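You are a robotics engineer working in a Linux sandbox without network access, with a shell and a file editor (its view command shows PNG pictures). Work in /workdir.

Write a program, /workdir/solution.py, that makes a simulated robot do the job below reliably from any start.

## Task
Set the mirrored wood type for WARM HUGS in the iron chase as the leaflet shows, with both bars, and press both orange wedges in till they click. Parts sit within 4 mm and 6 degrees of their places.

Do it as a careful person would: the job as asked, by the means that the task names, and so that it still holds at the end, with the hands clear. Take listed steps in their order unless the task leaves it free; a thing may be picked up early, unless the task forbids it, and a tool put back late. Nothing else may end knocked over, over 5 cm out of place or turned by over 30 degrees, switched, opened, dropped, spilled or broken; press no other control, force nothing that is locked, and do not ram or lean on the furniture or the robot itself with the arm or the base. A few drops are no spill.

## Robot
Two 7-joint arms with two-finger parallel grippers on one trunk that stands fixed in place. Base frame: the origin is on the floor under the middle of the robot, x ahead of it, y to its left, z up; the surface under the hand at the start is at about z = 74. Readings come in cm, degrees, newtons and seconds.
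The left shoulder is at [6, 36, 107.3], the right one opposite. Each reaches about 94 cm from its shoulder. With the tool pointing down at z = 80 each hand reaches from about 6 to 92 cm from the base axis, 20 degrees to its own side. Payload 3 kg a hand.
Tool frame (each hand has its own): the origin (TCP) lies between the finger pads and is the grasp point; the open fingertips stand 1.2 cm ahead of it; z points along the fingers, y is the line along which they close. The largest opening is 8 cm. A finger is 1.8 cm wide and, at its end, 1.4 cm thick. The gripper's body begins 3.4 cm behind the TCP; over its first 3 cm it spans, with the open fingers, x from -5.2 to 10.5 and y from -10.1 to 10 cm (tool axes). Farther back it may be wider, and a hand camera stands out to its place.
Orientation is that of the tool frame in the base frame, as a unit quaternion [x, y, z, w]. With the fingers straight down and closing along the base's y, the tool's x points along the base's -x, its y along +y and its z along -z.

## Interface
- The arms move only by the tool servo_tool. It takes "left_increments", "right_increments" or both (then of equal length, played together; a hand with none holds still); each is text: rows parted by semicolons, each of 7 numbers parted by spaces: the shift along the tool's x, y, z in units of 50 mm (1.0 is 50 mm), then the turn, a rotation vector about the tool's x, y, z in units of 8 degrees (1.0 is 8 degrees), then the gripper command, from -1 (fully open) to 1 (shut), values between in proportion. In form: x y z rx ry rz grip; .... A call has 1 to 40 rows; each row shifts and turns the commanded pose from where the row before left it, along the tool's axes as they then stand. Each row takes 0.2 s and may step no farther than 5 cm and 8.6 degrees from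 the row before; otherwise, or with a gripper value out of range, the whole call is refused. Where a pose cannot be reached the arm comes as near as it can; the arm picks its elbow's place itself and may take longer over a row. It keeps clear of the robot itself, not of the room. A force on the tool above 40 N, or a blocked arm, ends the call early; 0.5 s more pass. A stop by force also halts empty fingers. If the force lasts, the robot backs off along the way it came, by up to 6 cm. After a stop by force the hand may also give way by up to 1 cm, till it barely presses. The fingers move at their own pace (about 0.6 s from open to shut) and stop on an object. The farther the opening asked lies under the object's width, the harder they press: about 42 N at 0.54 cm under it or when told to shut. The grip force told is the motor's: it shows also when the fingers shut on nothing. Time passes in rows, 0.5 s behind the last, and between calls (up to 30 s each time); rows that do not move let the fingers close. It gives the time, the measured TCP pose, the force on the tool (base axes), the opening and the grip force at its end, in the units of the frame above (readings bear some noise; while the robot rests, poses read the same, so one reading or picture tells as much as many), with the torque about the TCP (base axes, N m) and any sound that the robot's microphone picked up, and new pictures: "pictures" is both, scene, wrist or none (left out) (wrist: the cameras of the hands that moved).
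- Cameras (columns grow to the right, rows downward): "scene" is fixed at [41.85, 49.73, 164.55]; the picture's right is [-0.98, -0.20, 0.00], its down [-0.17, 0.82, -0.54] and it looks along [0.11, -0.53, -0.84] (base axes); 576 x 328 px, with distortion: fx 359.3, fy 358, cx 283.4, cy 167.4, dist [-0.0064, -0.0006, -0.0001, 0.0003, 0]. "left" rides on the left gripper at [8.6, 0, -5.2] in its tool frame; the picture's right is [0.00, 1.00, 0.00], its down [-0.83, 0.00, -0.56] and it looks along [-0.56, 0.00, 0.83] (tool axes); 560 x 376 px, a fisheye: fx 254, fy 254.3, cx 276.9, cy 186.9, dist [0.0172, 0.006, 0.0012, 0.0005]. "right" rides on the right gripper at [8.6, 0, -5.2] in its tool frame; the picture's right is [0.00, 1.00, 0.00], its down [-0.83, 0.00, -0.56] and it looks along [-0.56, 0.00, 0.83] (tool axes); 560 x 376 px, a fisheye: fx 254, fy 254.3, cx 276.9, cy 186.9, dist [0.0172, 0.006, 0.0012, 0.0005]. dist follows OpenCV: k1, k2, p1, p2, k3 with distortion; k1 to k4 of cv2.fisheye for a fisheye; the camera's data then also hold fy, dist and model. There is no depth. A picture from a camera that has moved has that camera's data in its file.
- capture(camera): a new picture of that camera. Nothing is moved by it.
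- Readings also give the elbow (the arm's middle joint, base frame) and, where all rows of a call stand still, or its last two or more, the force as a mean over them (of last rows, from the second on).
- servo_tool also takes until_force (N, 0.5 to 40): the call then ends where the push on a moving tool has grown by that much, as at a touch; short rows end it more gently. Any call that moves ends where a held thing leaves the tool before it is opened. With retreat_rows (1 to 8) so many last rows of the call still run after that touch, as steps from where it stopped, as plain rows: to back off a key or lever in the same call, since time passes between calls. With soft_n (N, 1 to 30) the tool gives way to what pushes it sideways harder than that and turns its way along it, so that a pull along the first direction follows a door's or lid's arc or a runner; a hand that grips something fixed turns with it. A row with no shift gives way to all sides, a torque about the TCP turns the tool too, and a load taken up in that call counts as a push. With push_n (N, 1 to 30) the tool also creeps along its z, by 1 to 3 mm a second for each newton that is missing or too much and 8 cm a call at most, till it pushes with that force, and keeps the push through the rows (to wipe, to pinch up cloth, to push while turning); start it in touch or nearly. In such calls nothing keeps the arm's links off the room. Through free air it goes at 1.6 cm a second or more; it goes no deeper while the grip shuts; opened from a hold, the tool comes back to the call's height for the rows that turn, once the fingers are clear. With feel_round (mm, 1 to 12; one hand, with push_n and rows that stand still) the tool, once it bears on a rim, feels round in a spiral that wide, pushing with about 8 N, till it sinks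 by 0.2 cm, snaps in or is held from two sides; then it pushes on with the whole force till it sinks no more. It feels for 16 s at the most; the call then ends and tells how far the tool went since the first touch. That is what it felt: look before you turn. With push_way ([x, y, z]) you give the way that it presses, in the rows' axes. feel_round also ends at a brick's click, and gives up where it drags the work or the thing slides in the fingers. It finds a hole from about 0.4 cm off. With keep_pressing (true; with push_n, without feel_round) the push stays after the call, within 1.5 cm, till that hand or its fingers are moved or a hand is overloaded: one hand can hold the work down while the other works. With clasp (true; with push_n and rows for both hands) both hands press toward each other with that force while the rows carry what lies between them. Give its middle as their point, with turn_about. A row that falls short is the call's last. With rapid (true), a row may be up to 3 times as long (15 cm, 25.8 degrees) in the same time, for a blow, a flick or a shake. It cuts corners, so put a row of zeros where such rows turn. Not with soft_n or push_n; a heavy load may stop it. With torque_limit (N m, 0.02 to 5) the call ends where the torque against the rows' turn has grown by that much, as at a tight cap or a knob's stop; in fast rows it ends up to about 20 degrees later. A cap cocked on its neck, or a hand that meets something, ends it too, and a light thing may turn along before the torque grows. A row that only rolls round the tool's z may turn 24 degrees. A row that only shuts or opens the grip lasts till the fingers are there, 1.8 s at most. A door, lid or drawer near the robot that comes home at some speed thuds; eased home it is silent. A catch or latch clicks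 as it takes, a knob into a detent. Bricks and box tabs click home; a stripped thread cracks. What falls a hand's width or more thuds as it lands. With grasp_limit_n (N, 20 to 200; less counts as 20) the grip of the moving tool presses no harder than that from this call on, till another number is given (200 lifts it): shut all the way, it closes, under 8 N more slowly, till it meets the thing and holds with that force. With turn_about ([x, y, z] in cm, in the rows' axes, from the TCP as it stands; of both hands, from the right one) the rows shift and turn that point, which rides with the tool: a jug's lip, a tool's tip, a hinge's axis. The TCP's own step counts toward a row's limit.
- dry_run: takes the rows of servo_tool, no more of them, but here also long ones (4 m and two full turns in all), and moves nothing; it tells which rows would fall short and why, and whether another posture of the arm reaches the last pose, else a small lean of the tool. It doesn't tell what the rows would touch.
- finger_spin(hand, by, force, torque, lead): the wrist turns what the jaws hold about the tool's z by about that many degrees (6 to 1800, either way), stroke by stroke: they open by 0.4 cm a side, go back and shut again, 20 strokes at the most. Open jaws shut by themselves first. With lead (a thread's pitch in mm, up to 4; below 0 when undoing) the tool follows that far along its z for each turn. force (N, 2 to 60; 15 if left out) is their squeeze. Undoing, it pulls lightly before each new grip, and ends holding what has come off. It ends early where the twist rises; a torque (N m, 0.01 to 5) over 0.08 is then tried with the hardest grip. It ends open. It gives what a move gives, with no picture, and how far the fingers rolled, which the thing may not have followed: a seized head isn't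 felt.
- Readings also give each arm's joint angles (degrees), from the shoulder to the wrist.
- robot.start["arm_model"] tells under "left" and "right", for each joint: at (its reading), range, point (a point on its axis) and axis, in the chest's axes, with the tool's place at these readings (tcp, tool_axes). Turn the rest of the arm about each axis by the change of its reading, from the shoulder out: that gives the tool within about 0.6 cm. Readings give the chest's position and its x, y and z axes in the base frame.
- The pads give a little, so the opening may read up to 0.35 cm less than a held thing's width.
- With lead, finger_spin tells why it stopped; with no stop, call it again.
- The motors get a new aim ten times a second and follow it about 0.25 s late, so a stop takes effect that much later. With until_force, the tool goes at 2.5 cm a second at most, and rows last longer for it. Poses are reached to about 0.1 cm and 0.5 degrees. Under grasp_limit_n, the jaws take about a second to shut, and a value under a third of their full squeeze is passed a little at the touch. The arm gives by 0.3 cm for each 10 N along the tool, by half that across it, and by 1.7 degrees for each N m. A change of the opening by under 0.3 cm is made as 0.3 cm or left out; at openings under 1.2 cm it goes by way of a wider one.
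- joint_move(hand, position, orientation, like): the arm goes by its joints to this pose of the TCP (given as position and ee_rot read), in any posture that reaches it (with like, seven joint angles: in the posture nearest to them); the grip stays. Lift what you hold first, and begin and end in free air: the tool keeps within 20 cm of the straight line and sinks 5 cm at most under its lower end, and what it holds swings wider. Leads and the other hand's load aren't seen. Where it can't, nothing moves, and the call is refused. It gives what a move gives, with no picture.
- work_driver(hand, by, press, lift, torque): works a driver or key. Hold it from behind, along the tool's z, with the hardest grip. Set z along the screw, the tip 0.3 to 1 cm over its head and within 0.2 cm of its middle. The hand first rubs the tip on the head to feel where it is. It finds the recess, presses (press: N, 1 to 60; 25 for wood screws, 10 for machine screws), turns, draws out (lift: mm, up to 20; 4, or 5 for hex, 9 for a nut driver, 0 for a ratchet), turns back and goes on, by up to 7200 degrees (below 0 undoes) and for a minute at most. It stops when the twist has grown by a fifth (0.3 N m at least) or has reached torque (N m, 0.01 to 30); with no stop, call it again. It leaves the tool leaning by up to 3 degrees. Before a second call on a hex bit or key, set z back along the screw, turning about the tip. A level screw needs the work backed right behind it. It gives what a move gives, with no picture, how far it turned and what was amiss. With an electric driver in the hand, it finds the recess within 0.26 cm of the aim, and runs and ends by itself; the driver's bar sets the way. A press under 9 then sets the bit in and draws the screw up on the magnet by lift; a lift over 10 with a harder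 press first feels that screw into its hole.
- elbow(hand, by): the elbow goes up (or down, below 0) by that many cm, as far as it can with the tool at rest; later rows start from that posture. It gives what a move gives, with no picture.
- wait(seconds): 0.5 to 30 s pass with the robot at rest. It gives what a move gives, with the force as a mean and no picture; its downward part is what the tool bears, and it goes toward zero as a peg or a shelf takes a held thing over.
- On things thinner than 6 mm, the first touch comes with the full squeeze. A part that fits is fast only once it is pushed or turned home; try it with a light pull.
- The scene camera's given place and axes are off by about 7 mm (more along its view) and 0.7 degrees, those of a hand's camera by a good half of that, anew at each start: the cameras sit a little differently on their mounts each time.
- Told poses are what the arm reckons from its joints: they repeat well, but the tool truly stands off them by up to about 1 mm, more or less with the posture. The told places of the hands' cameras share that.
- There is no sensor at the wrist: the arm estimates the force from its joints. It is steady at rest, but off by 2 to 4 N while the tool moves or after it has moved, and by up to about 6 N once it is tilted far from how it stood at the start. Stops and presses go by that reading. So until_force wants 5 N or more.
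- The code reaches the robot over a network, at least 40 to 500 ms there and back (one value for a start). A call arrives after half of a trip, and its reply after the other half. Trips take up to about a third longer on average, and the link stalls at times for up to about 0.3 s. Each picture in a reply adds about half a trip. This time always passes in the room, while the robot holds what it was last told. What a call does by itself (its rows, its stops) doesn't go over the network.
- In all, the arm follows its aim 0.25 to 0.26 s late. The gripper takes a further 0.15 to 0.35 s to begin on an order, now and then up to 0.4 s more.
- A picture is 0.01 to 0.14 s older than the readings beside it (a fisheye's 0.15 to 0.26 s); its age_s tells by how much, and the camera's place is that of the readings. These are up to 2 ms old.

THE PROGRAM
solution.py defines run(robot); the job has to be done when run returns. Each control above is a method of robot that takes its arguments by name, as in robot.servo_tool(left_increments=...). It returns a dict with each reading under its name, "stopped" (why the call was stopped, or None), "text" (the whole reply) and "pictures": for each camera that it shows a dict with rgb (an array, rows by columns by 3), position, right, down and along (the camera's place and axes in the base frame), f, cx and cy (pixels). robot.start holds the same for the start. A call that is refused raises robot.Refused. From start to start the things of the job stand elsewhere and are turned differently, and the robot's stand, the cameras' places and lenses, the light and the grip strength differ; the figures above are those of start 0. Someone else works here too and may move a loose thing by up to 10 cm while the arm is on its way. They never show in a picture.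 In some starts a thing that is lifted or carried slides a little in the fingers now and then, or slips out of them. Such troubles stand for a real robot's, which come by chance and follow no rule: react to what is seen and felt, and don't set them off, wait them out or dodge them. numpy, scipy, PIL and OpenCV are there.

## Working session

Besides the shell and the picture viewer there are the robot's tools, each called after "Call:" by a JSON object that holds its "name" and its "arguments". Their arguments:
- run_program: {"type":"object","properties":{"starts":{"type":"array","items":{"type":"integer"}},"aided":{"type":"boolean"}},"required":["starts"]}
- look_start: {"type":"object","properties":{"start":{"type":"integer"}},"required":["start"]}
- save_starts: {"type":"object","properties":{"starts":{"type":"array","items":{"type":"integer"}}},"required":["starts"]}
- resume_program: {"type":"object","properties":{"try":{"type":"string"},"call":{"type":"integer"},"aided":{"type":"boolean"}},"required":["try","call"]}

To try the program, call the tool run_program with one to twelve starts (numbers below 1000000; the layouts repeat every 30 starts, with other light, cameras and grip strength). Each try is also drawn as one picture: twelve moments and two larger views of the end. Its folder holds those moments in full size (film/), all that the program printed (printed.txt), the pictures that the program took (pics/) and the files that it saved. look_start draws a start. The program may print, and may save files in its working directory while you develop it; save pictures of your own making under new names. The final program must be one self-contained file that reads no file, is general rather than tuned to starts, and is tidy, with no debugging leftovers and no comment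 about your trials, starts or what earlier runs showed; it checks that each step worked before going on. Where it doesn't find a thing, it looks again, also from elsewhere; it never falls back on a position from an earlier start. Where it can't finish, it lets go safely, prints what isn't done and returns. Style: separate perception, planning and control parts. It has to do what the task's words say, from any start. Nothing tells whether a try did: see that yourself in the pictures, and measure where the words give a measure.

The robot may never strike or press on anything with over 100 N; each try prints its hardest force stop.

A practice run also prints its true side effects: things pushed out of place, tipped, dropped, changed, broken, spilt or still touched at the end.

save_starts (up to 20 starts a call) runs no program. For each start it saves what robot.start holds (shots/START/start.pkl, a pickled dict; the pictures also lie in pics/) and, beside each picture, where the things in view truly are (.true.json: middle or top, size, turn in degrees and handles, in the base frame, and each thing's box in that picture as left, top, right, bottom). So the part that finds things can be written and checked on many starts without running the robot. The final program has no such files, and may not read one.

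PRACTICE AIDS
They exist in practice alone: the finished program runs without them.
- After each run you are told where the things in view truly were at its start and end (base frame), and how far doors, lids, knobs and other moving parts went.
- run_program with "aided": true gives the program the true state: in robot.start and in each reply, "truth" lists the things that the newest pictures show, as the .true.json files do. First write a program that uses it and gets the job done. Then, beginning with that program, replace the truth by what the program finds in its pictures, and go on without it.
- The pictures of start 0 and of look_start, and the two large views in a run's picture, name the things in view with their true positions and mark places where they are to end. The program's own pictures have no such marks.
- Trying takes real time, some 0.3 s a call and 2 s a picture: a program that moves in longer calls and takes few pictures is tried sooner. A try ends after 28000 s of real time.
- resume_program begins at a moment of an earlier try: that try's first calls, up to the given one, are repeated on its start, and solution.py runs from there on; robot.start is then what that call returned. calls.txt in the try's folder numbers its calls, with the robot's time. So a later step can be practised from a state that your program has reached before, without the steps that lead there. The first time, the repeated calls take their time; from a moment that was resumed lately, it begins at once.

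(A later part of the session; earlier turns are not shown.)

```bash
cd /workdir && ls . src dev runs && wc -l src/*.py && cat src/00_head.py src/10_geometry.py src/20_kit.py src/22_shapes.py
```

```text
.:
dev
pics
runs
shots
solution.py
src
start0
tmp

dev:
base.py
build.py
cam.py
collect.py
ctl0.py
fitlab.py
lib.py
mkglyphs.py
t_avg.py
t_cal.py
t_cal2.py
t_colour.py
t_fix.py
t_glyph.py
t_near.py
t_paint.py
t_part.py
t_plan.py
t_poly.py
t_show.py
t_sight.py

runs:
003_start1
004_start1
005_start1
006_start3
007_start3
008_start3
009_start3
010_start3
011_start0
011_start11
011_start16
011_start17
011_start2
011_start22
011_start24
011_start25
011_start29
011_start4
011_start5
011_start9

src:
00_head.py
10_geometry.py
20_kit.py
21_glyphs.py
22_shapes.py
30_view.py
31_fixtures.py
32_parts.py
33_bench.py
40_plan.py
45_debug.py
50_control.py
60_job.py
   14 src/00_head.py
  123 src/10_geometry.py
   23 src/20_kit.py
   64 src/21_glyphs.py
  139 src/22_shapes.py
  300 src/30_view.py
   88 src/31_fixtures.py
  239 src/32_parts.py
  134 src/33_bench.py
  280 src/40_plan.py
   44 src/45_debug.py
  103 src/50_control.py
  376 src/60_job.py
 1927 total
"""Sets the wood type for WARM HUGS in the iron chase and locks it with the two wedges.

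Lengths are in cm and angles in degrees.  The file has five parts: the geometry of
the kit, perception, planning, control, and the job that ties them together.
"""
import itertools

import cv2
import numpy as np
from numpy.lib.stride_tricks import sliding_window_view
from scipy.optimize import linear_sum_assignment
from scipy.spatial import ConvexHull
from scipy.spatial.transform import Rotation


# =============================================================================
# Geometry
# =============================================================================

X, Y, Z = np.eye(3)


def vec(*values):
    return np.array(values, float)


def unit(v):
    return v / (np.linalg.norm(v, axis=-1, keepdims=True) + 1e-12)


def turn(axis, angle):
    return Rotation.from_rotvec(np.asarray(axis, float) * np.radians(angle)).as_matrix()


def turn_vector(matrix):
    return Rotation.from_matrix(matrix).as_rotvec(degrees=True)


def angle_between(a, b):
    return float(np.degrees(np.arccos(np.clip(unit(a) @ unit(b), -1, 1))))


def misturn(a, b):
    """The angle between two orientations."""
    return float(np.degrees(np.arccos(np.clip((np.sum(a * b) - 1) / 2, -1, 1))))


def heading(v):
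    return float(np.degrees(np.arctan2(v[1], v[0])))


def wrap(angle, period=360):
    return (angle + period / 2) % period - period / 2


def corners(size):
    return np.array(list(itertools.product((-0.5, 0.5), repeat=3))) * size


class Pose:
    """A rigid placement; the columns of R are its axes."""

    def __init__(self, p=(0, 0, 0), R=None):
        self.p = np.array(p, float)
        self.R = np.eye(3) if R is None else np.array(R, float)

    def __matmul__(self, other):
        if isinstance(other, Pose):
            return Pose(self.R @ other.p + self.p, self.R @ other.R)
        return np.asarray(other, float) @ self.R.T + self.p

    def inverse(self):
        return Pose(-self.R.T @ self.p, self.R.T)

    def shifted(self, by):
        return Pose(self.p + by, self.R)

    def at_height(self, z):
        return Pose((self.p[0], self.p[1], z), self.R)

    def nudged(self, step):
        """Shifted by step[:3] and turned about its origin by step[3:] (radians)."""
        return Pose(self.p + step[:3], Rotation.from_rotvec(step[3:]).as_matrix() @ self.R)


class Box:
    def __init__(self, pose, size):
        self.pose, self.size = pose, np.array(size, float)

    def moved(self, frame):
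        return Box(frame @ self.pose, self.size)

    def corners(self):
        return self.pose @ corners(self.size)

    def grown(self, margin):
        return Box(self.pose, self.size + 2 * np.asarray(margin))

    def covers(self, points, margin=0.0):
        """Which of the points lie over or under this box."""
        local = self.pose.inverse() @ points
        return (np.abs(local[..., :2]) < self.size[:2] / 2 + margin).all(-1)

    def blocks(self, eye, points):
        """Which of the points this box hides from the eye."""
        start = (eye - self.pose.p) @ self.pose.R
        way = (points - eye) @ self.pose.R + 1e-9
        a, b = (-self.size / 2 - start) / way, (self.size / 2 - start) / way
        enter, leave = np.minimum(a, b).max(-1), np.maximum(a, b).min(-1)
        return (enter < leave) & (enter > 0) & (enter < 0.995)


def span(x, y, z):
    """The box between these limits on each axis."""
    limits = np.array([x, y, z], float)
    return Box(Pose(limits.mean(1)), np.ptp(limits, axis=1))


def top_of(box):
    return box.pose.p[2] + box.size[2] / 2


def gap(boxes, others):
    """A lower bound of the distance between two sets of boxes, below zero where they overlap."""
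    (here, a, size_a), (there, b, size_b) = (
        [np.array(column) for column in zip(*((box.pose.p, box.pose.R.T, box.size) for box in group))]
        for group in (boxes, others))
    a, b = np.broadcast_arrays(a[:, None], b[None])
    crossed = np.cross(a[:, :, :, None], b[:, :, None]).reshape(*a.shape[:2], 9, 3)
    crossed = np.where(np.linalg.norm(crossed, axis=-1, keepdims=True) > 1e-3, unit(crossed), a[:, :, :1])
    axes = np.concatenate([a, b, crossed], axis=2)
    reach = sum((np.abs(axes @ frame.swapaxes(-1, -2)) * size[..., None, :]).sum(-1)
                for frame, size in ((a, size_a[:, None]), (b, size_b[None]))) / 2
    apart = np.abs((axes * (there[None] - here[:, None])[:, :, None]).sum(-1))
    return float((apart - reach).max(-1).min())


# =============================================================================
# The kit and the form on the leaflet
#
# A part's x is its width or length, its y points to the head of the form and its z up.
# The chase's origin is the middle of its bed; its x points to the head rail.
# =============================================================================

DEPTH, BODY, RELIEF = 3.6, 2.1, 0.2
BAR = (15.4, 1.2, 1.7)
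RAIL, BED, BOARD = 1.2, 0.4, 0.6
TABLE_HEIGHT = 74.0  # roughly, until it has been felt
INNER, OUTER = (5.6, 7.8), (6.9, 9.1)
RIBS = (-6.35, -2.05, 2.05, 6.35)

# The rows from left to right, as the type lies mirrored in the chase, with their widths.
FIRST_ROW = {"heart": 2.2, "M": 3.6, "R": 2.6, "A": 3.0, "W": 4.0}
SECOND_ROW = {"snowflake": 3.2, "S": 2.1, "G": 2.7, "U": 2.5, "H": 2.9, "fir": 2.0}

LEAFLET_SIZE, LEAFLET_LEAN = (42.0, 31.0), 31.0
LEAFLET_PANEL = (8.6, 6.2)
LEAFLET_PANELS = [(14.7, 19.2), (4.7, 19.2), (-5.2, 19.2), (-15.4, 19.2),
                  (14.7, 5.9), (4.7, 5.9), (-5.2, 7.2), (-15.4, 6.5)]

def edge_samples(a, b, first, second, step=0.25, margin=0.15):
    """Rows of point, direction and the two faces' normals along the edge from a to b."""
    a, b = np.asarray(a, float), np.asarray(b, float)
    length = np.linalg.norm(b - a)
    count = max(1, int(round((length - 2 * margin) / step)) + 1)
    along = np.linspace(margin, length - margin, count) if count > 1 else vec(length / 2)
    way = (b - a) / length
    return np.hstack([a + along[:, None] * way, np.tile(np.r_[way, first, second], (count, 1))])


def solid_edges(vertices):
    planes = np.unique(ConvexHull(vertices).equations.round(6) + 0.0, axis=0)
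    touching = np.abs(vertices @ planes[:, :3].T + planes[:, 3]) < 1e-4
    rows = []
    for i, j in itertools.combinations(range(len(planes)), 2):
        ends = vertices[touching[:, i] & touching[:, j]]
        if len(ends) == 2:
            rows.append(edge_samples(*ends, planes[i, :3], planes[j, :3]))
    return np.vstack(rows)


def outline_edges(loops, height):
    rows = []
    for index, loop in enumerate(loops):
        after = np.roll(loop, -1, axis=0)
        area = np.sum(loop[:, 0] * after[:, 1] - loop[:, 1] * after[:, 0])
        outward = np.sign(area) * (1 if index == 0 else -1)
        for a, b in zip(loop, after):
            if np.linalg.norm(b - a) > 0.12:
                side = unit(np.cross(np.r_[b - a, 0], Z)) * outward
                rows.append(edge_samples((*a, height), (*b, height), Z, side, 0.2, 0.08))
    return np.vstack(rows)


class Shape:
    """A convex part: its corners, its edges and, on a block, the raised glyph.

    Its twins are the turns that leave it looking the same, its stances the ways it can lie.
    """

    def __init__(self, kind, colour, vertices, twins, stances, glyph=None):
        self.kind, self.colour, self.vertices = kind, colour, vertices
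        self.twins, self.stances = [np.eye(3), *twins], [np.eye(3), *stances]
        self.size = np.ptp(vertices, axis=0)
        self.edges = solid_edges(vertices)
        self.solids = [Box(Pose(), self.size)]
        self.loops = []
        if glyph:
            self.loops = [np.array([pair.split(",") for pair in loop.split()], float) / 100
                          for loop in glyph.split("/")]
            self.outline = outline_edges(self.loops, BODY / 2 + RELIEF)
            limits = zip(self.loops[0].min(0), self.loops[0].max(0))
            self.solids.append(span(*limits, (BODY / 2, BODY / 2 + RELIEF)))

    def solids_at(self, pose):
        return [box.moved(pose) for box in self.solids]

    def resting(self, place, R, ground):
        """The pose with these axes whose lowest corner touches the ground."""
        return Pose((place[0], place[1], ground - (self.vertices @ R.T)[:, 2].min()), R)

    def levelled(self, R):
        """The orientation nearest to R in which the part lies on a level surface."""
        lying = [turn(Z, heading((R @ twin.T @ stance.T)[:, 0])) @ stance @ twin
                 for stance in self.stances for twin in self.twins]
        return min(lying, key=lambda other: misturn(other, R))

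    def twin_near(self, pose, R):
        """The same placement, described with the axes that are nearest to R."""
        return Pose(pose.p, min((pose.R @ twin for twin in self.twins), key=lambda other: misturn(other, R)))


ABOUT_FACE, UPSIDE_DOWN = turn(Z, 180), turn(X, 180)
FALLEN = [turn(X, 90), turn(X, -90), turn(Y, 90), turn(Y, -90), UPSIDE_DOWN]
BLOCKS = {name: Shape("block", "wood", corners((width, DEPTH, BODY)),
                      [ABOUT_FACE] if name in ("H", "snowflake") else [], FALLEN, GLYPHS[name])
          for name, width in {**FIRST_ROW, **SECOND_ROW}.items()}
BARS = {name: Shape("bar", colour, corners(BAR), [ABOUT_FACE, UPSIDE_DOWN, turn(Y, 180)], [turn(X, 90)])
        for name, colour in (("reglet", "brown"), ("foot stick", "blue"))}
WEDGE_CORNERS = np.array([(x, side * half, z) for x in (-1.8, 1.8) for side in (-1, 1)
                          for half, z in ((0.7, 1.0), (0.7, -0.1), (0.4, -1.0))])
WEDGE = Shape("wedge", "orange", WEDGE_CORNERS, [ABOUT_FACE], [turn(X, 90), turn(X, 72), UPSIDE_DOWN])
WEDGES = ["left wedge", "right wedge"]
SHAPES = {**BLOCKS, **BARS, **dict.fromkeys(WEDGES, WEDGE)}


def lay_out_form():
    """Each part's place in the chase, in the order of the leaflet's steps."""
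    places, upright = {}, turn(Z, -90)
    head = INNER[0]
    for row, bar in ((FIRST_ROW, "reglet"), (SECOND_ROW, "foot stick")):
        left = INNER[1]
        for name, width in row.items():
            places[name] = Pose((head - DEPTH / 2, left - width / 2, BODY / 2), upright)
            left -= width
        places[bar] = Pose((head - DEPTH - BAR[1] / 2, 0, BAR[2] / 2), upright)
        head -= DEPTH + BAR[1]
    for name, y in zip(WEDGES, (np.mean(RIBS[2:]), np.mean(RIBS[:2]))):
        places[name] = Pose(((head - INNER[0]) / 2, y, WEDGE.size[2] / 2), upright)
    return places


def chase_model():
    """The solids of the chase and the upper edges of its rails."""
    (ix, iy), (ox, oy) = INNER, OUTER
    solids = [span((-ox, ox), (-oy, oy), (-BED, 0))]
    solids += [span((-ix, 0.6 - ix), (y - 0.23, y + 0.23), (0, RAIL)) for y in RIBS]
    edges = []
    for s in (-1, 1):
        solids += [span((s * ix, s * ox), (-oy, oy), (0, RAIL)),
                   span((-ox, ox), (s * iy, s * oy), (0, RAIL))]
        for x, y, out in ((ox, oy, s), (ix, iy, -s)):
            edges += [edge_samples((s * x, -y, RAIL), (s * x, y, RAIL), Z, out * X, 0.4),
                      edge_samples((-x, s * y, RAIL), (x, s * y, RAIL), Z, out * Y, 0.4)]
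    return solids, np.vstack(edges)


PLACES = lay_out_form()
CHASE_SOLIDS, CHASE_EDGES = chase_model()

HAND_BODY = [span((-2.3, 2.3), (-10.2, 10.2), (-11, -3.4)),
             span((2.3, 9.4), (-2.5, 2.5), (-11, -4.8)),
             span((9.4, 11.2), (-2.5, 2.5), (-11, -6.0)),
             span((-5.3, -2.3), (-5, 5), (-11, -4.5)),
             span((-7, 7), (-7, 7), (-30, -11))]
TIP = 1.2


def finger_solids(opening):
    half = opening / 2
    return [box for s in (-1, 1) for box in (
        span((-0.9, 0.9), (s * half, s * (half + 1.45)), (-0.6, TIP)),
        span((-1.2, 1.2), (s * (half + 0.3), s * (half + 2.9)), (-3.4, -0.6)))]


def hand_solids(tool, opening):
    return [box.moved(tool) for box in finger_solids(opening) + HAND_BODY]
```

```bash
cd /workdir && cat src/30_view.py src/31_fixtures.py
```

```text
# =============================================================================
# Perception
# =============================================================================

# Each paint runs along a line of (log red/green, log blue/green), from glare to deep shade.
PAINTS = {
    "ink": [(0.24, -0.06), (1.2, 0.0)],
    "wood": [(0.17, -0.34), (0.26, -0.58), (0.31, -0.9)],
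    "brown": [(0.28, -0.27), (0.43, -0.5)],
    "orange": [(0.53, -0.55), (0.6, -0.8), (0.68, -1.3)],
    "blue": [(-0.1, 0.13), (-0.35, 0.33)],
    "green": [(-0.14, -0.15), (-0.22, -0.22), (-0.3, -0.26)],
    "table": [(0.06, -0.14), (0.12, -0.23)],
    "iron": [(-0.01, 0.02), (0.02, -0.03)],
}
CHROMA = np.arange(-1.6, 1.6, 0.02)
CONTRAST = np.array([[0.33, 0.34, 0.33], [1.2, -1.2, 0], [0.4, 0.4, -0.8]], np.float32)


def paint_tables():
    """For every chromaticity, how likely it is to be each of the paints."""
    grid = np.stack(np.meshgrid(CHROMA, CHROMA, indexing="ij"), -1)
    distance = {}
    for name, line in PAINTS.items():
        stops = np.vstack([np.linspace(a, b, 25) for a, b in zip(line, line[1:])])
        distance[name] = ((grid[:, :, None] - stops) ** 2).sum(-1).min(-1)
    nearest = np.min(list(distance.values()), axis=0)
    odds = {name: np.exp((nearest - d) / (2 * 0.05 ** 2)) for name, d in distance.items()}
    total = sum(odds.values())
    return {name: (value / total).astype(np.float32) for name, value in odds.items()}


PAINT_TABLES = paint_tables()


class Camera:
    """What has been learnt about a hand's camera: how it sits and its colour cast."""

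    def __init__(self):
        self.mount = Pose()
        self.cast = np.zeros(2)


class View:
    """One picture of a hand's fisheye camera, with the hand and its load as they stood."""

    def __init__(self, picture, camera, tool, hand, load=()):
        self.lens, self.camera, self.tool, self.hand, self.load = picture, camera, tool, hand, list(load)
        left, _, right = np.linalg.svd(np.array([picture[k] for k in ("right", "down", "along")]).T)
        self.told = Pose(picture["position"], left @ right)
        raw = picture["rgb"].astype(np.float32)
        self.rgb = cv2.GaussianBlur(raw, (0, 0), 0.6)
        soft = np.log(cv2.GaussianBlur(raw, (0, 0), 1.0) + 4)
        chroma = soft[..., [0, 2]] - soft[..., [1]]
        green = (chroma[..., 0] < -0.12) & (chroma[..., 1] < -0.05) & (raw[..., 1] > 25)
        if green.sum() > 8000:
            camera.cast = np.median(chroma[green], axis=0) - PAINTS["green"][1]
        cells = (chroma - camera.cast - CHROMA[0]) / (CHROMA[1] - CHROMA[0])
        self.cells = tuple(np.moveaxis(np.clip(np.rint(cells), 0, len(CHROMA) - 1), -1, 0).astype(int))
        red, blue = np.moveaxis(self.rgb[..., [0, 2]] * np.exp(-camera.cast), -1, 0)
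        redness = (red + blue - 2 * self.rgb[..., 1]) / (self.rgb.mean(-1) + 30)
        self.ink = np.clip(redness + 0.06, 0, None).astype(np.float32)
        self.painted = {}

    @property
    def pose(self):
        return self.told @ self.camera.mount

    def paint(self, *names):
        """How much each pixel looks like one of these paints."""
        if names not in self.painted:
            self.painted[names] = sum(PAINT_TABLES[name] for name in names)[self.cells]
        return self.painted[names]

    def project(self, points):
        local, k = self.pose.inverse() @ points, self.lens["dist"]
        radius = np.hypot(local[..., 0], local[..., 1]) + 1e-12
        t = np.arctan2(radius, local[..., 2])
        t2 = t * t
        scale = t * (1 + t2 * (k[0] + t2 * (k[1] + t2 * (k[2] + t2 * k[3])))) / radius
        return (local[..., :2] * scale[..., None] * (self.lens["f"], self.lens["fy"])
                + (self.lens["cx"], self.lens["cy"]))

    def shows(self, points, solids=()):
        """Which points are in the picture and hidden neither by the hand nor by the solids."""
        pixels, (rows, columns) = self.project(points), self.ink.shape
        seen = np.linalg.norm(pixels - (self.lens["cx"], self.lens["cy"]), axis=-1) < columns / 2 - 12
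        seen &= (pixels[..., 1] > 4) & (pixels[..., 1] < rows - 5)
        eye = self.pose.p
        for box in (*self.hand, *solids):
            seen[seen] = ~box.blocks(eye, points[seen])
        return seen

    def toward(self, point, z):
        """The place at this height that the picture shows where it shows the point."""
        eye = self.pose.p
        return eye + (point - eye) * (z - eye[2]) / (point[2] - eye[2])

    def detail(self, points):
        """Pixels per cm on a level surface at these points."""
        way = self.pose.p - points
        distance = np.linalg.norm(way, axis=-1)
        return self.lens["f"] / distance * np.sqrt(np.abs(way[..., 2]) / distance)


def read(image, pixels):
    """The image's values at an array of pixel positions."""
    flat = pixels.reshape(len(pixels), -1, 2).astype(np.float32)
    values = cv2.remap(image, flat, None, cv2.INTER_LINEAR)
    return values.reshape(pixels.shape[:-1] + image.shape[2:])


def grid_on(plane, half, scale):
    """Points on a pose's x-y plane, this many to the cm, indexed by x and then y."""
    ticks = [np.arange(-int(h * scale), int(h * scale) + 1) / scale for h in np.broadcast_to(half, 2)]
    x, y = np.meshgrid(*ticks, indexing="ij")
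    return plane @ np.stack([x, y, np.zeros_like(x)], -1)


class Chart:
    """A picture redrawn on a plane, without the hand and what lies before or behind the solids."""

    def __init__(self, view, plane, half, scale, solids=()):
        self.scale = scale
        self.points = grid_on(plane, half, scale)
        self.pixels = view.project(self.points)
        coarse = view.shows(self.points[::2, ::2])
        beyond = 2 * self.points[::2, ::2] - view.pose.p
        for box in solids:
            coarse[coarse] = ~box.blocks(view.pose.p, beyond[coarse])
        self.open = coarse.repeat(2, 0).repeat(2, 1)[:len(self.points), :self.points.shape[1]]

    def __call__(self, image):
        return read(image, self.pixels) * self.open


def disc(diameter):
    return cv2.getStructuringElement(cv2.MORPH_ELLIPSE, (int(diameter) | 1,) * 2)


def patches(mask, opening):
    """The connected parts of a mask once thinner things are removed, largest first."""
    mask = cv2.morphologyEx(mask.astype(np.uint8), cv2.MORPH_OPEN, disc(opening))
    count, labels, stats, _ = cv2.connectedComponentsWithStats(mask)
    order = sorted(range(1, count), key=lambda i: -stats[i, cv2.CC_STAT_AREA])
    return [labels == i for i in order[:25]]


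def rectangle_round(points):
    """The smallest level rectangle round the points, with its y along the longer side."""
    middle, sides, angle = cv2.minAreaRect(points[:, :2].astype(np.float32))
    angle = wrap(angle + (90 if sides[0] > sides[1] else 0), 180)
    return Pose((*middle, points[0, 2]), turn(Z, angle)), sorted(sides)


def correlation(a, b, weight):
    """The weighted correlation of two arrays over their last axis."""
    total = weight.sum(-1, keepdims=True) + 1e-9
    a, b = (v - (v * weight).sum(-1, keepdims=True) / total for v in (a, b))
    return (a * b * weight).sum(-1) / np.sqrt((a * a * weight).sum(-1) * (b * b * weight).sum(-1) + 1e-9)


# --- Fitting a model's edges to a picture ------------------------------------

class Evidence:
    """Edge points found in a picture, each a measure of the model's shift across it."""

    def __init__(self, points, slopes, offsets, weights):
        self.points, self.slopes, self.offsets, self.weights = points, slopes, offsets, weights

    def rows(self, centre):
        """How a shift and a turn about the centre move each edge, in pixels."""
        return np.hstack([self.slopes, np.cross(self.points - centre, self.slopes)])

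    def support(self):
        """The share of the visible edges that lie where the model has them."""
        return float((self.weights * np.exp(-0.5 * (self.offsets / 1.2) ** 2)).sum()
                     / max(len(self.weights), 15))


def find_edges(view, pose, edges, reach, solids, paints=None, rim_only=False):
    """Searches across each visible edge; without paints the edges are those of ink."""
    points = pose @ edges[:, :3]
    way, first, second = (edges[:, i:i + 3] @ pose.R.T for i in (3, 6, 9))
    ray = unit(view.pose.p - points)
    facing = np.stack([(ray * first).sum(1), (ray * second).sum(1)])
    rim = (facing.max(0) > 0) & (facing.min(0) <= 0)
    seen = rim | ((facing.min(0) > 0.15) & (not rim_only)) if paints else facing[0] > 0.2
    seen &= view.shows(points, solids)
    if not seen.any():
        return Evidence(points[:0], points[:0], np.zeros(0), np.zeros(0))
    outward = (first + second if paints else second)[seen]
    points, way, rim = points[seen], way[seen], rim[seen]
    moved = view.project(points + np.vstack([np.zeros(3), np.eye(3) * 1e-3])[:, None])
    pixels, slope = moved[0], np.moveaxis(moved[1:] - moved[0], 0, -1) / 1e-3
    along = unit(np.einsum("nij,nj->ni", slope, way))
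    across = along[:, ::-1] * (1, -1)
    across *= np.sign(np.einsum("ni,nij,nj->n", across, slope, outward) + 1e-9)[:, None]

    steps = np.arange(-reach - 3, reach + 3.1, 0.5)
    strip = (pixels[:, None, None] + steps[:, None, None] * across[:, None, None]
             + vec(-1.5, 0, 1.5)[:, None] * along[:, None, None])
    if paints:
        colour, member = read(view.rgb, strip).mean(2), read(view.paint(*paints), strip).mean(2)
        change = np.linalg.norm((colour[:, 7:-3] - colour[:, 3:-7]) @ CONTRAST.T, axis=2)
        strength = change / (colour.mean((1, 2))[:, None] + 20)
        inside, outside = member[:, :-10], member[:, 10:]
        trust = 0.1 + 0.9 * np.where(rim[:, None], np.clip(inside - outside, 0, 1), inside * outside)
    else:
        ink = read(view.ink, strip).mean(2)
        strength, trust = np.clip(ink[:, 3:-7] - ink[:, 7:-3], 0, None) * 1.5, np.ones((len(ink), 1))
    steps, every = steps[5:-5], np.arange(len(points))
    merit = np.sqrt(strength) * trust * np.exp(-0.5 * (steps / (0.6 * reach)) ** 2)
    peak = (strength[:, 1:-1] >= strength[:, :-2]) & (strength[:, 1:-1] > strength[:, 2:])
    best = (merit[:, 1:-1] * peak).argmax(1) + 1
    before, at, after = (strength[every, best + i] for i in (-1, 0, 1))
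    offsets = steps[best] + np.clip(0.25 * (before - after) / (before - 2 * at + after - 1e-9), -0.25, 0.25)
    weights = np.clip(at / 0.12, 0, 1) * np.broadcast_to(trust, strength.shape)[every, best] * peak.any(1)
    return Evidence(points, np.einsum("ni,nij->nj", across, slope), offsets, weights)


def solve(rows, offsets, weights, reach, stiffness, slack):
    """The robust least-squares step, held by a prior that would like it to be slack."""
    step = np.zeros(rows.shape[1])
    for scale in (1.0, 0.5, 0.3, 0.3):
        robust = weights / (1 + ((offsets - rows @ step) / (scale * reach)) ** 2) ** 2
        step = np.linalg.solve((rows.T * robust) @ rows + stiffness,
                               (rows.T * robust) @ offsets + stiffness @ slack)
    return step


class Prior:
    """Where a thing is expected, and how surely along and about the given axes."""

    def __init__(self, pose, shift, tilt, axes=np.eye(3)):
        self.pose = pose
        frame = np.kron(np.eye(2), axes)
        self.stiffness = frame @ np.diag(np.r_[shift, np.radians(tilt)] ** -2.0) @ frame.T

    def slack(self, pose):
        return np.r_[self.pose.p - pose.p, np.radians(turn_vector(self.pose.R @ pose.R.T))]


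def fit(gather, prior, reaches, start=None):
    """Moves a model until its edges lie on the picture's; gives its pose and support."""
    pose = start or prior.pose
    for reach in reaches:
        found = gather(pose, reach)
        rows = np.vstack([e.rows(pose.p) for e in found])
        offsets, weights = (np.concatenate([getattr(e, k) for e in found]) for k in ("offsets", "weights"))
        pose = pose.nudged(solve(rows, offsets, weights, reach, prior.stiffness, prior.slack(pose)))
    return pose, float(np.mean([e.support() for e in gather(pose, 2)]))


PART_PAINTS = {"wood": ("wood", "brown", "ink"), "brown": ("brown", "orange", "wood"),
               "orange": ("orange", "brown"), "blue": ("blue",)}
CHASE_PAINTS = ("iron", "table")
CHASE_RIM = solid_edges(corners((2 * OUTER[0], 2 * OUTER[1], RAIL + BED)) + (RAIL - BED) / 2 * Z)[::2]


def fit_part(view, shape, prior, solids, reaches=(8, 5, 3, 2, 2), start=None):
    def gather(pose, reach):
        relief = shape.solids_at(pose)[1:]
        found = [find_edges(view, pose, shape.edges, reach, solids + relief, PART_PAINTS[shape.colour])]
        if shape.loops and pose.R[:, 2] @ unit(view.pose.p - pose.p) > 0.3:
            found.append(find_edges(view, pose, shape.outline, reach, solids))
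        return found
    return fit(gather, prior, reaches, start)


def chase_edges(view, chase, reach, solids):
    """Far from the fit only the chase's rim against the board is unmistakable."""
    if reach > 4:
        return find_edges(view, chase, CHASE_RIM, reach, solids, CHASE_PAINTS, rim_only=True)
    return find_edges(view, chase, CHASE_EDGES, reach, solids, CHASE_PAINTS)


def fit_chase(view, chase, solids):
    prior = Prior(chase, (0.3, 0.3, 0.03), (0.1, 0.1, 2))
    return fit(lambda pose, reach: [chase_edges(view, pose, reach, solids)], prior, (10, 6, 4, 3, 2, 2))


def calibrate(views, chase, height_doubt):
    """Fits a camera's mount together with the chase that its views show."""
    camera = views[0].camera
    prior = Prior(chase, (2, 2, height_doubt), (0.02, 0.02, 10))
    mount_prior = Prior(Pose(), (0.3, 0.3, 0.3), (0.35, 0.35, 0.35))
    stiffness = np.zeros((12, 12))
    stiffness[:6, :6], stiffness[6:, 6:] = prior.stiffness, mount_prior.stiffness
    for reach in (24, 16, 10, 6, 4, 3, 2, 2):
        found = [chase_edges(view, chase, reach, []) for view in views]
        rows = np.vstack([np.hstack([e.rows(chase.p), -e.rows(view.pose.p) @ np.kron(np.eye(2), view.told.R)])
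                          for e, view in zip(found, views)])
        offsets, weights = (np.concatenate([getattr(e, k) for e in found]) for k in ("offsets", "weights"))
        slack = np.r_[prior.slack(chase), mount_prior.slack(camera.mount)]
        step = solve(rows, offsets, weights * 0.2, reach, stiffness, slack)
        chase, camera.mount = chase.nudged(step[:6]), camera.mount.nudged(step[6:])
    return chase, float(np.mean([e.support() for e in found]))


# --- The board, the chase and the leaflet ------------------------------------

def mosaic(views, height, paints):
    """How much the table's places look like these paints, taken from all the views."""
    total, weight = 0, 1e-6
    for view in views:
        chart = Chart(view, Pose((60, 0, height)), (45, 70), 2)
        share = view.detail(chart.points) ** 4 * chart.open
        total, weight = total + share * chart(view.paint(*paints)), weight + share
    return chart, total / weight


def find_board(views, height):
    chart, green = mosaic(views, height, ["green"])
    found = patches(green > 0.5, 5)
    if not found or found[0].sum() < 600 * chart.scale ** 2:
        return None
    pose, sides = rectangle_round(chart.points[found[0]])
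    return Box(pose.shifted(-BOARD / 2 * Z), (sides[0] + 0.5, sides[1] + 0.5, BOARD))


def find_table(views, board):
    """The table round the board, as far as its front edge; the floor beyond is wooden."""
    foot = board.pose.shifted(-BOARD / 2 * Z)
    chart, floor = mosaic(views, foot.p[2], ("brown", "wood", "orange"))
    x, y, _ = np.moveaxis(foot.inverse() @ chart.points, -1, 0)
    front = -board.size[0] / 2
    beside = np.abs(y) < board.size[1] / 2 - 5
    while front > -board.size[0] / 2 - 8 and floor[beside & (np.abs(x - front + 0.5) < 0.3)].mean() < 0.5:
        front -= 0.25
    side = board.size[1] / 2 + 15
    return span((front - 0.25, board.size[0] / 2 + 18), (-side, side), (-10, 0)).moved(foot)


def rectangle_filter(half, yaw, scale, width):
    """A kernel that is one on a turned rectangle."""
    points = grid_on(Pose(R=turn(Z, -yaw)), width, scale)[..., :2]
    return np.clip((half - np.abs(points)) * scale + 0.5, 0, 1).prod(-1).astype(np.float32)


def find_chase(views, board):
    """The grey frame with the green board round it; its foot is the side towards the robot."""
    top = board.pose.p[2] + BOARD / 2
    chart, grey = mosaic(views, top + 1.2, ["iron"])
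    green = mosaic(views, top + 1.2, ["green"])[1]
    best = (0.9, None)
    for yaw in range(-40, 41, 4):
        inner, outer, near, far = (rectangle_filter(half, yaw, chart.scale, 14) for half in (
            vec(*INNER), vec(*OUTER), vec(*OUTER) + 0.5, vec(*OUTER) + 2))
        score = sum(cv2.filter2D(image.astype(np.float32), -1, ring / ring.sum())
                    for image, ring in ((grey - green, outer - inner), (green - grey, far - near)))
        if score.max() > best[0]:
            place = chart.points.reshape(-1, 3)[score.argmax()]
            best = (score.max(), Pose(place, turn(Z, yaw)).at_height(top + BED))
    return best[1]


def find_leaflet(views, board):
    """Matches the leaflet's dark panels on planes that lean behind the board."""
    width, height = LEAFLET_SIZE
    pattern = grid_on(Pose((13, 0, 0)), (12, width / 2 - 1), 1.5)
    dark = sum((np.abs(pattern[..., :2] - (up, left)) < np.array(LEAFLET_PANEL[::-1]) / 2).all(-1)
               for left, up in LEAFLET_PANELS).astype(np.float32)
    dark = cv2.GaussianBlur(dark, (0, 0), 0.7)
    shade = [-np.log(cv2.GaussianBlur(view.rgb.mean(-1), (0, 0), 2) + 20) for view in views]
    foot = board.pose.shifted(-BOARD / 2 * Z)

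    def match(back, yaw):
        sheet = foot @ Pose((back, 0, 0), turn(Z, yaw) @ turn(Y, LEAFLET_LEAN - 90))
        score = weight = 0
        for view, image in zip(views, shade):
            chart = Chart(view, sheet @ Pose((13, 0, 0)), (12, width / 2 + 17), 1.5)
            values, seen = (np.moveaxis(sliding_window_view(a, dark.shape[1], axis=1), 1, 0).reshape(-1, dark.size)
                            for a in (chart(image), chart.open))
            score, weight = score + correlation(values, dark.ravel(), seen) * seen.sum(1), weight + seen.sum(1)
        score = score / np.maximum(weight, dark.size / 2)
        side = (score.argmax() - (len(score) - 1) / 2) / 1.5
        return score.max(), back, yaw, sheet @ Pose((0, side, 0))

    def best(backs, yaws):
        return max((match(back, yaw) for back in backs for yaw in yaws), key=lambda m: m[0])

    _, back, yaw, _ = best(board.size[0] / 2 + np.arange(0, 15, 1.5), (-12, -6, 0, 6, 12))
    score, _, _, sheet = best(back + np.arange(-1.2, 1.3, 0.4), yaw + np.arange(-4.5, 5, 1.5))
    thickness = 10
    return Box(sheet @ Pose((height / 2, 0, -thickness / 2)), (height, width, thickness)) if score > 0.4 else None
```

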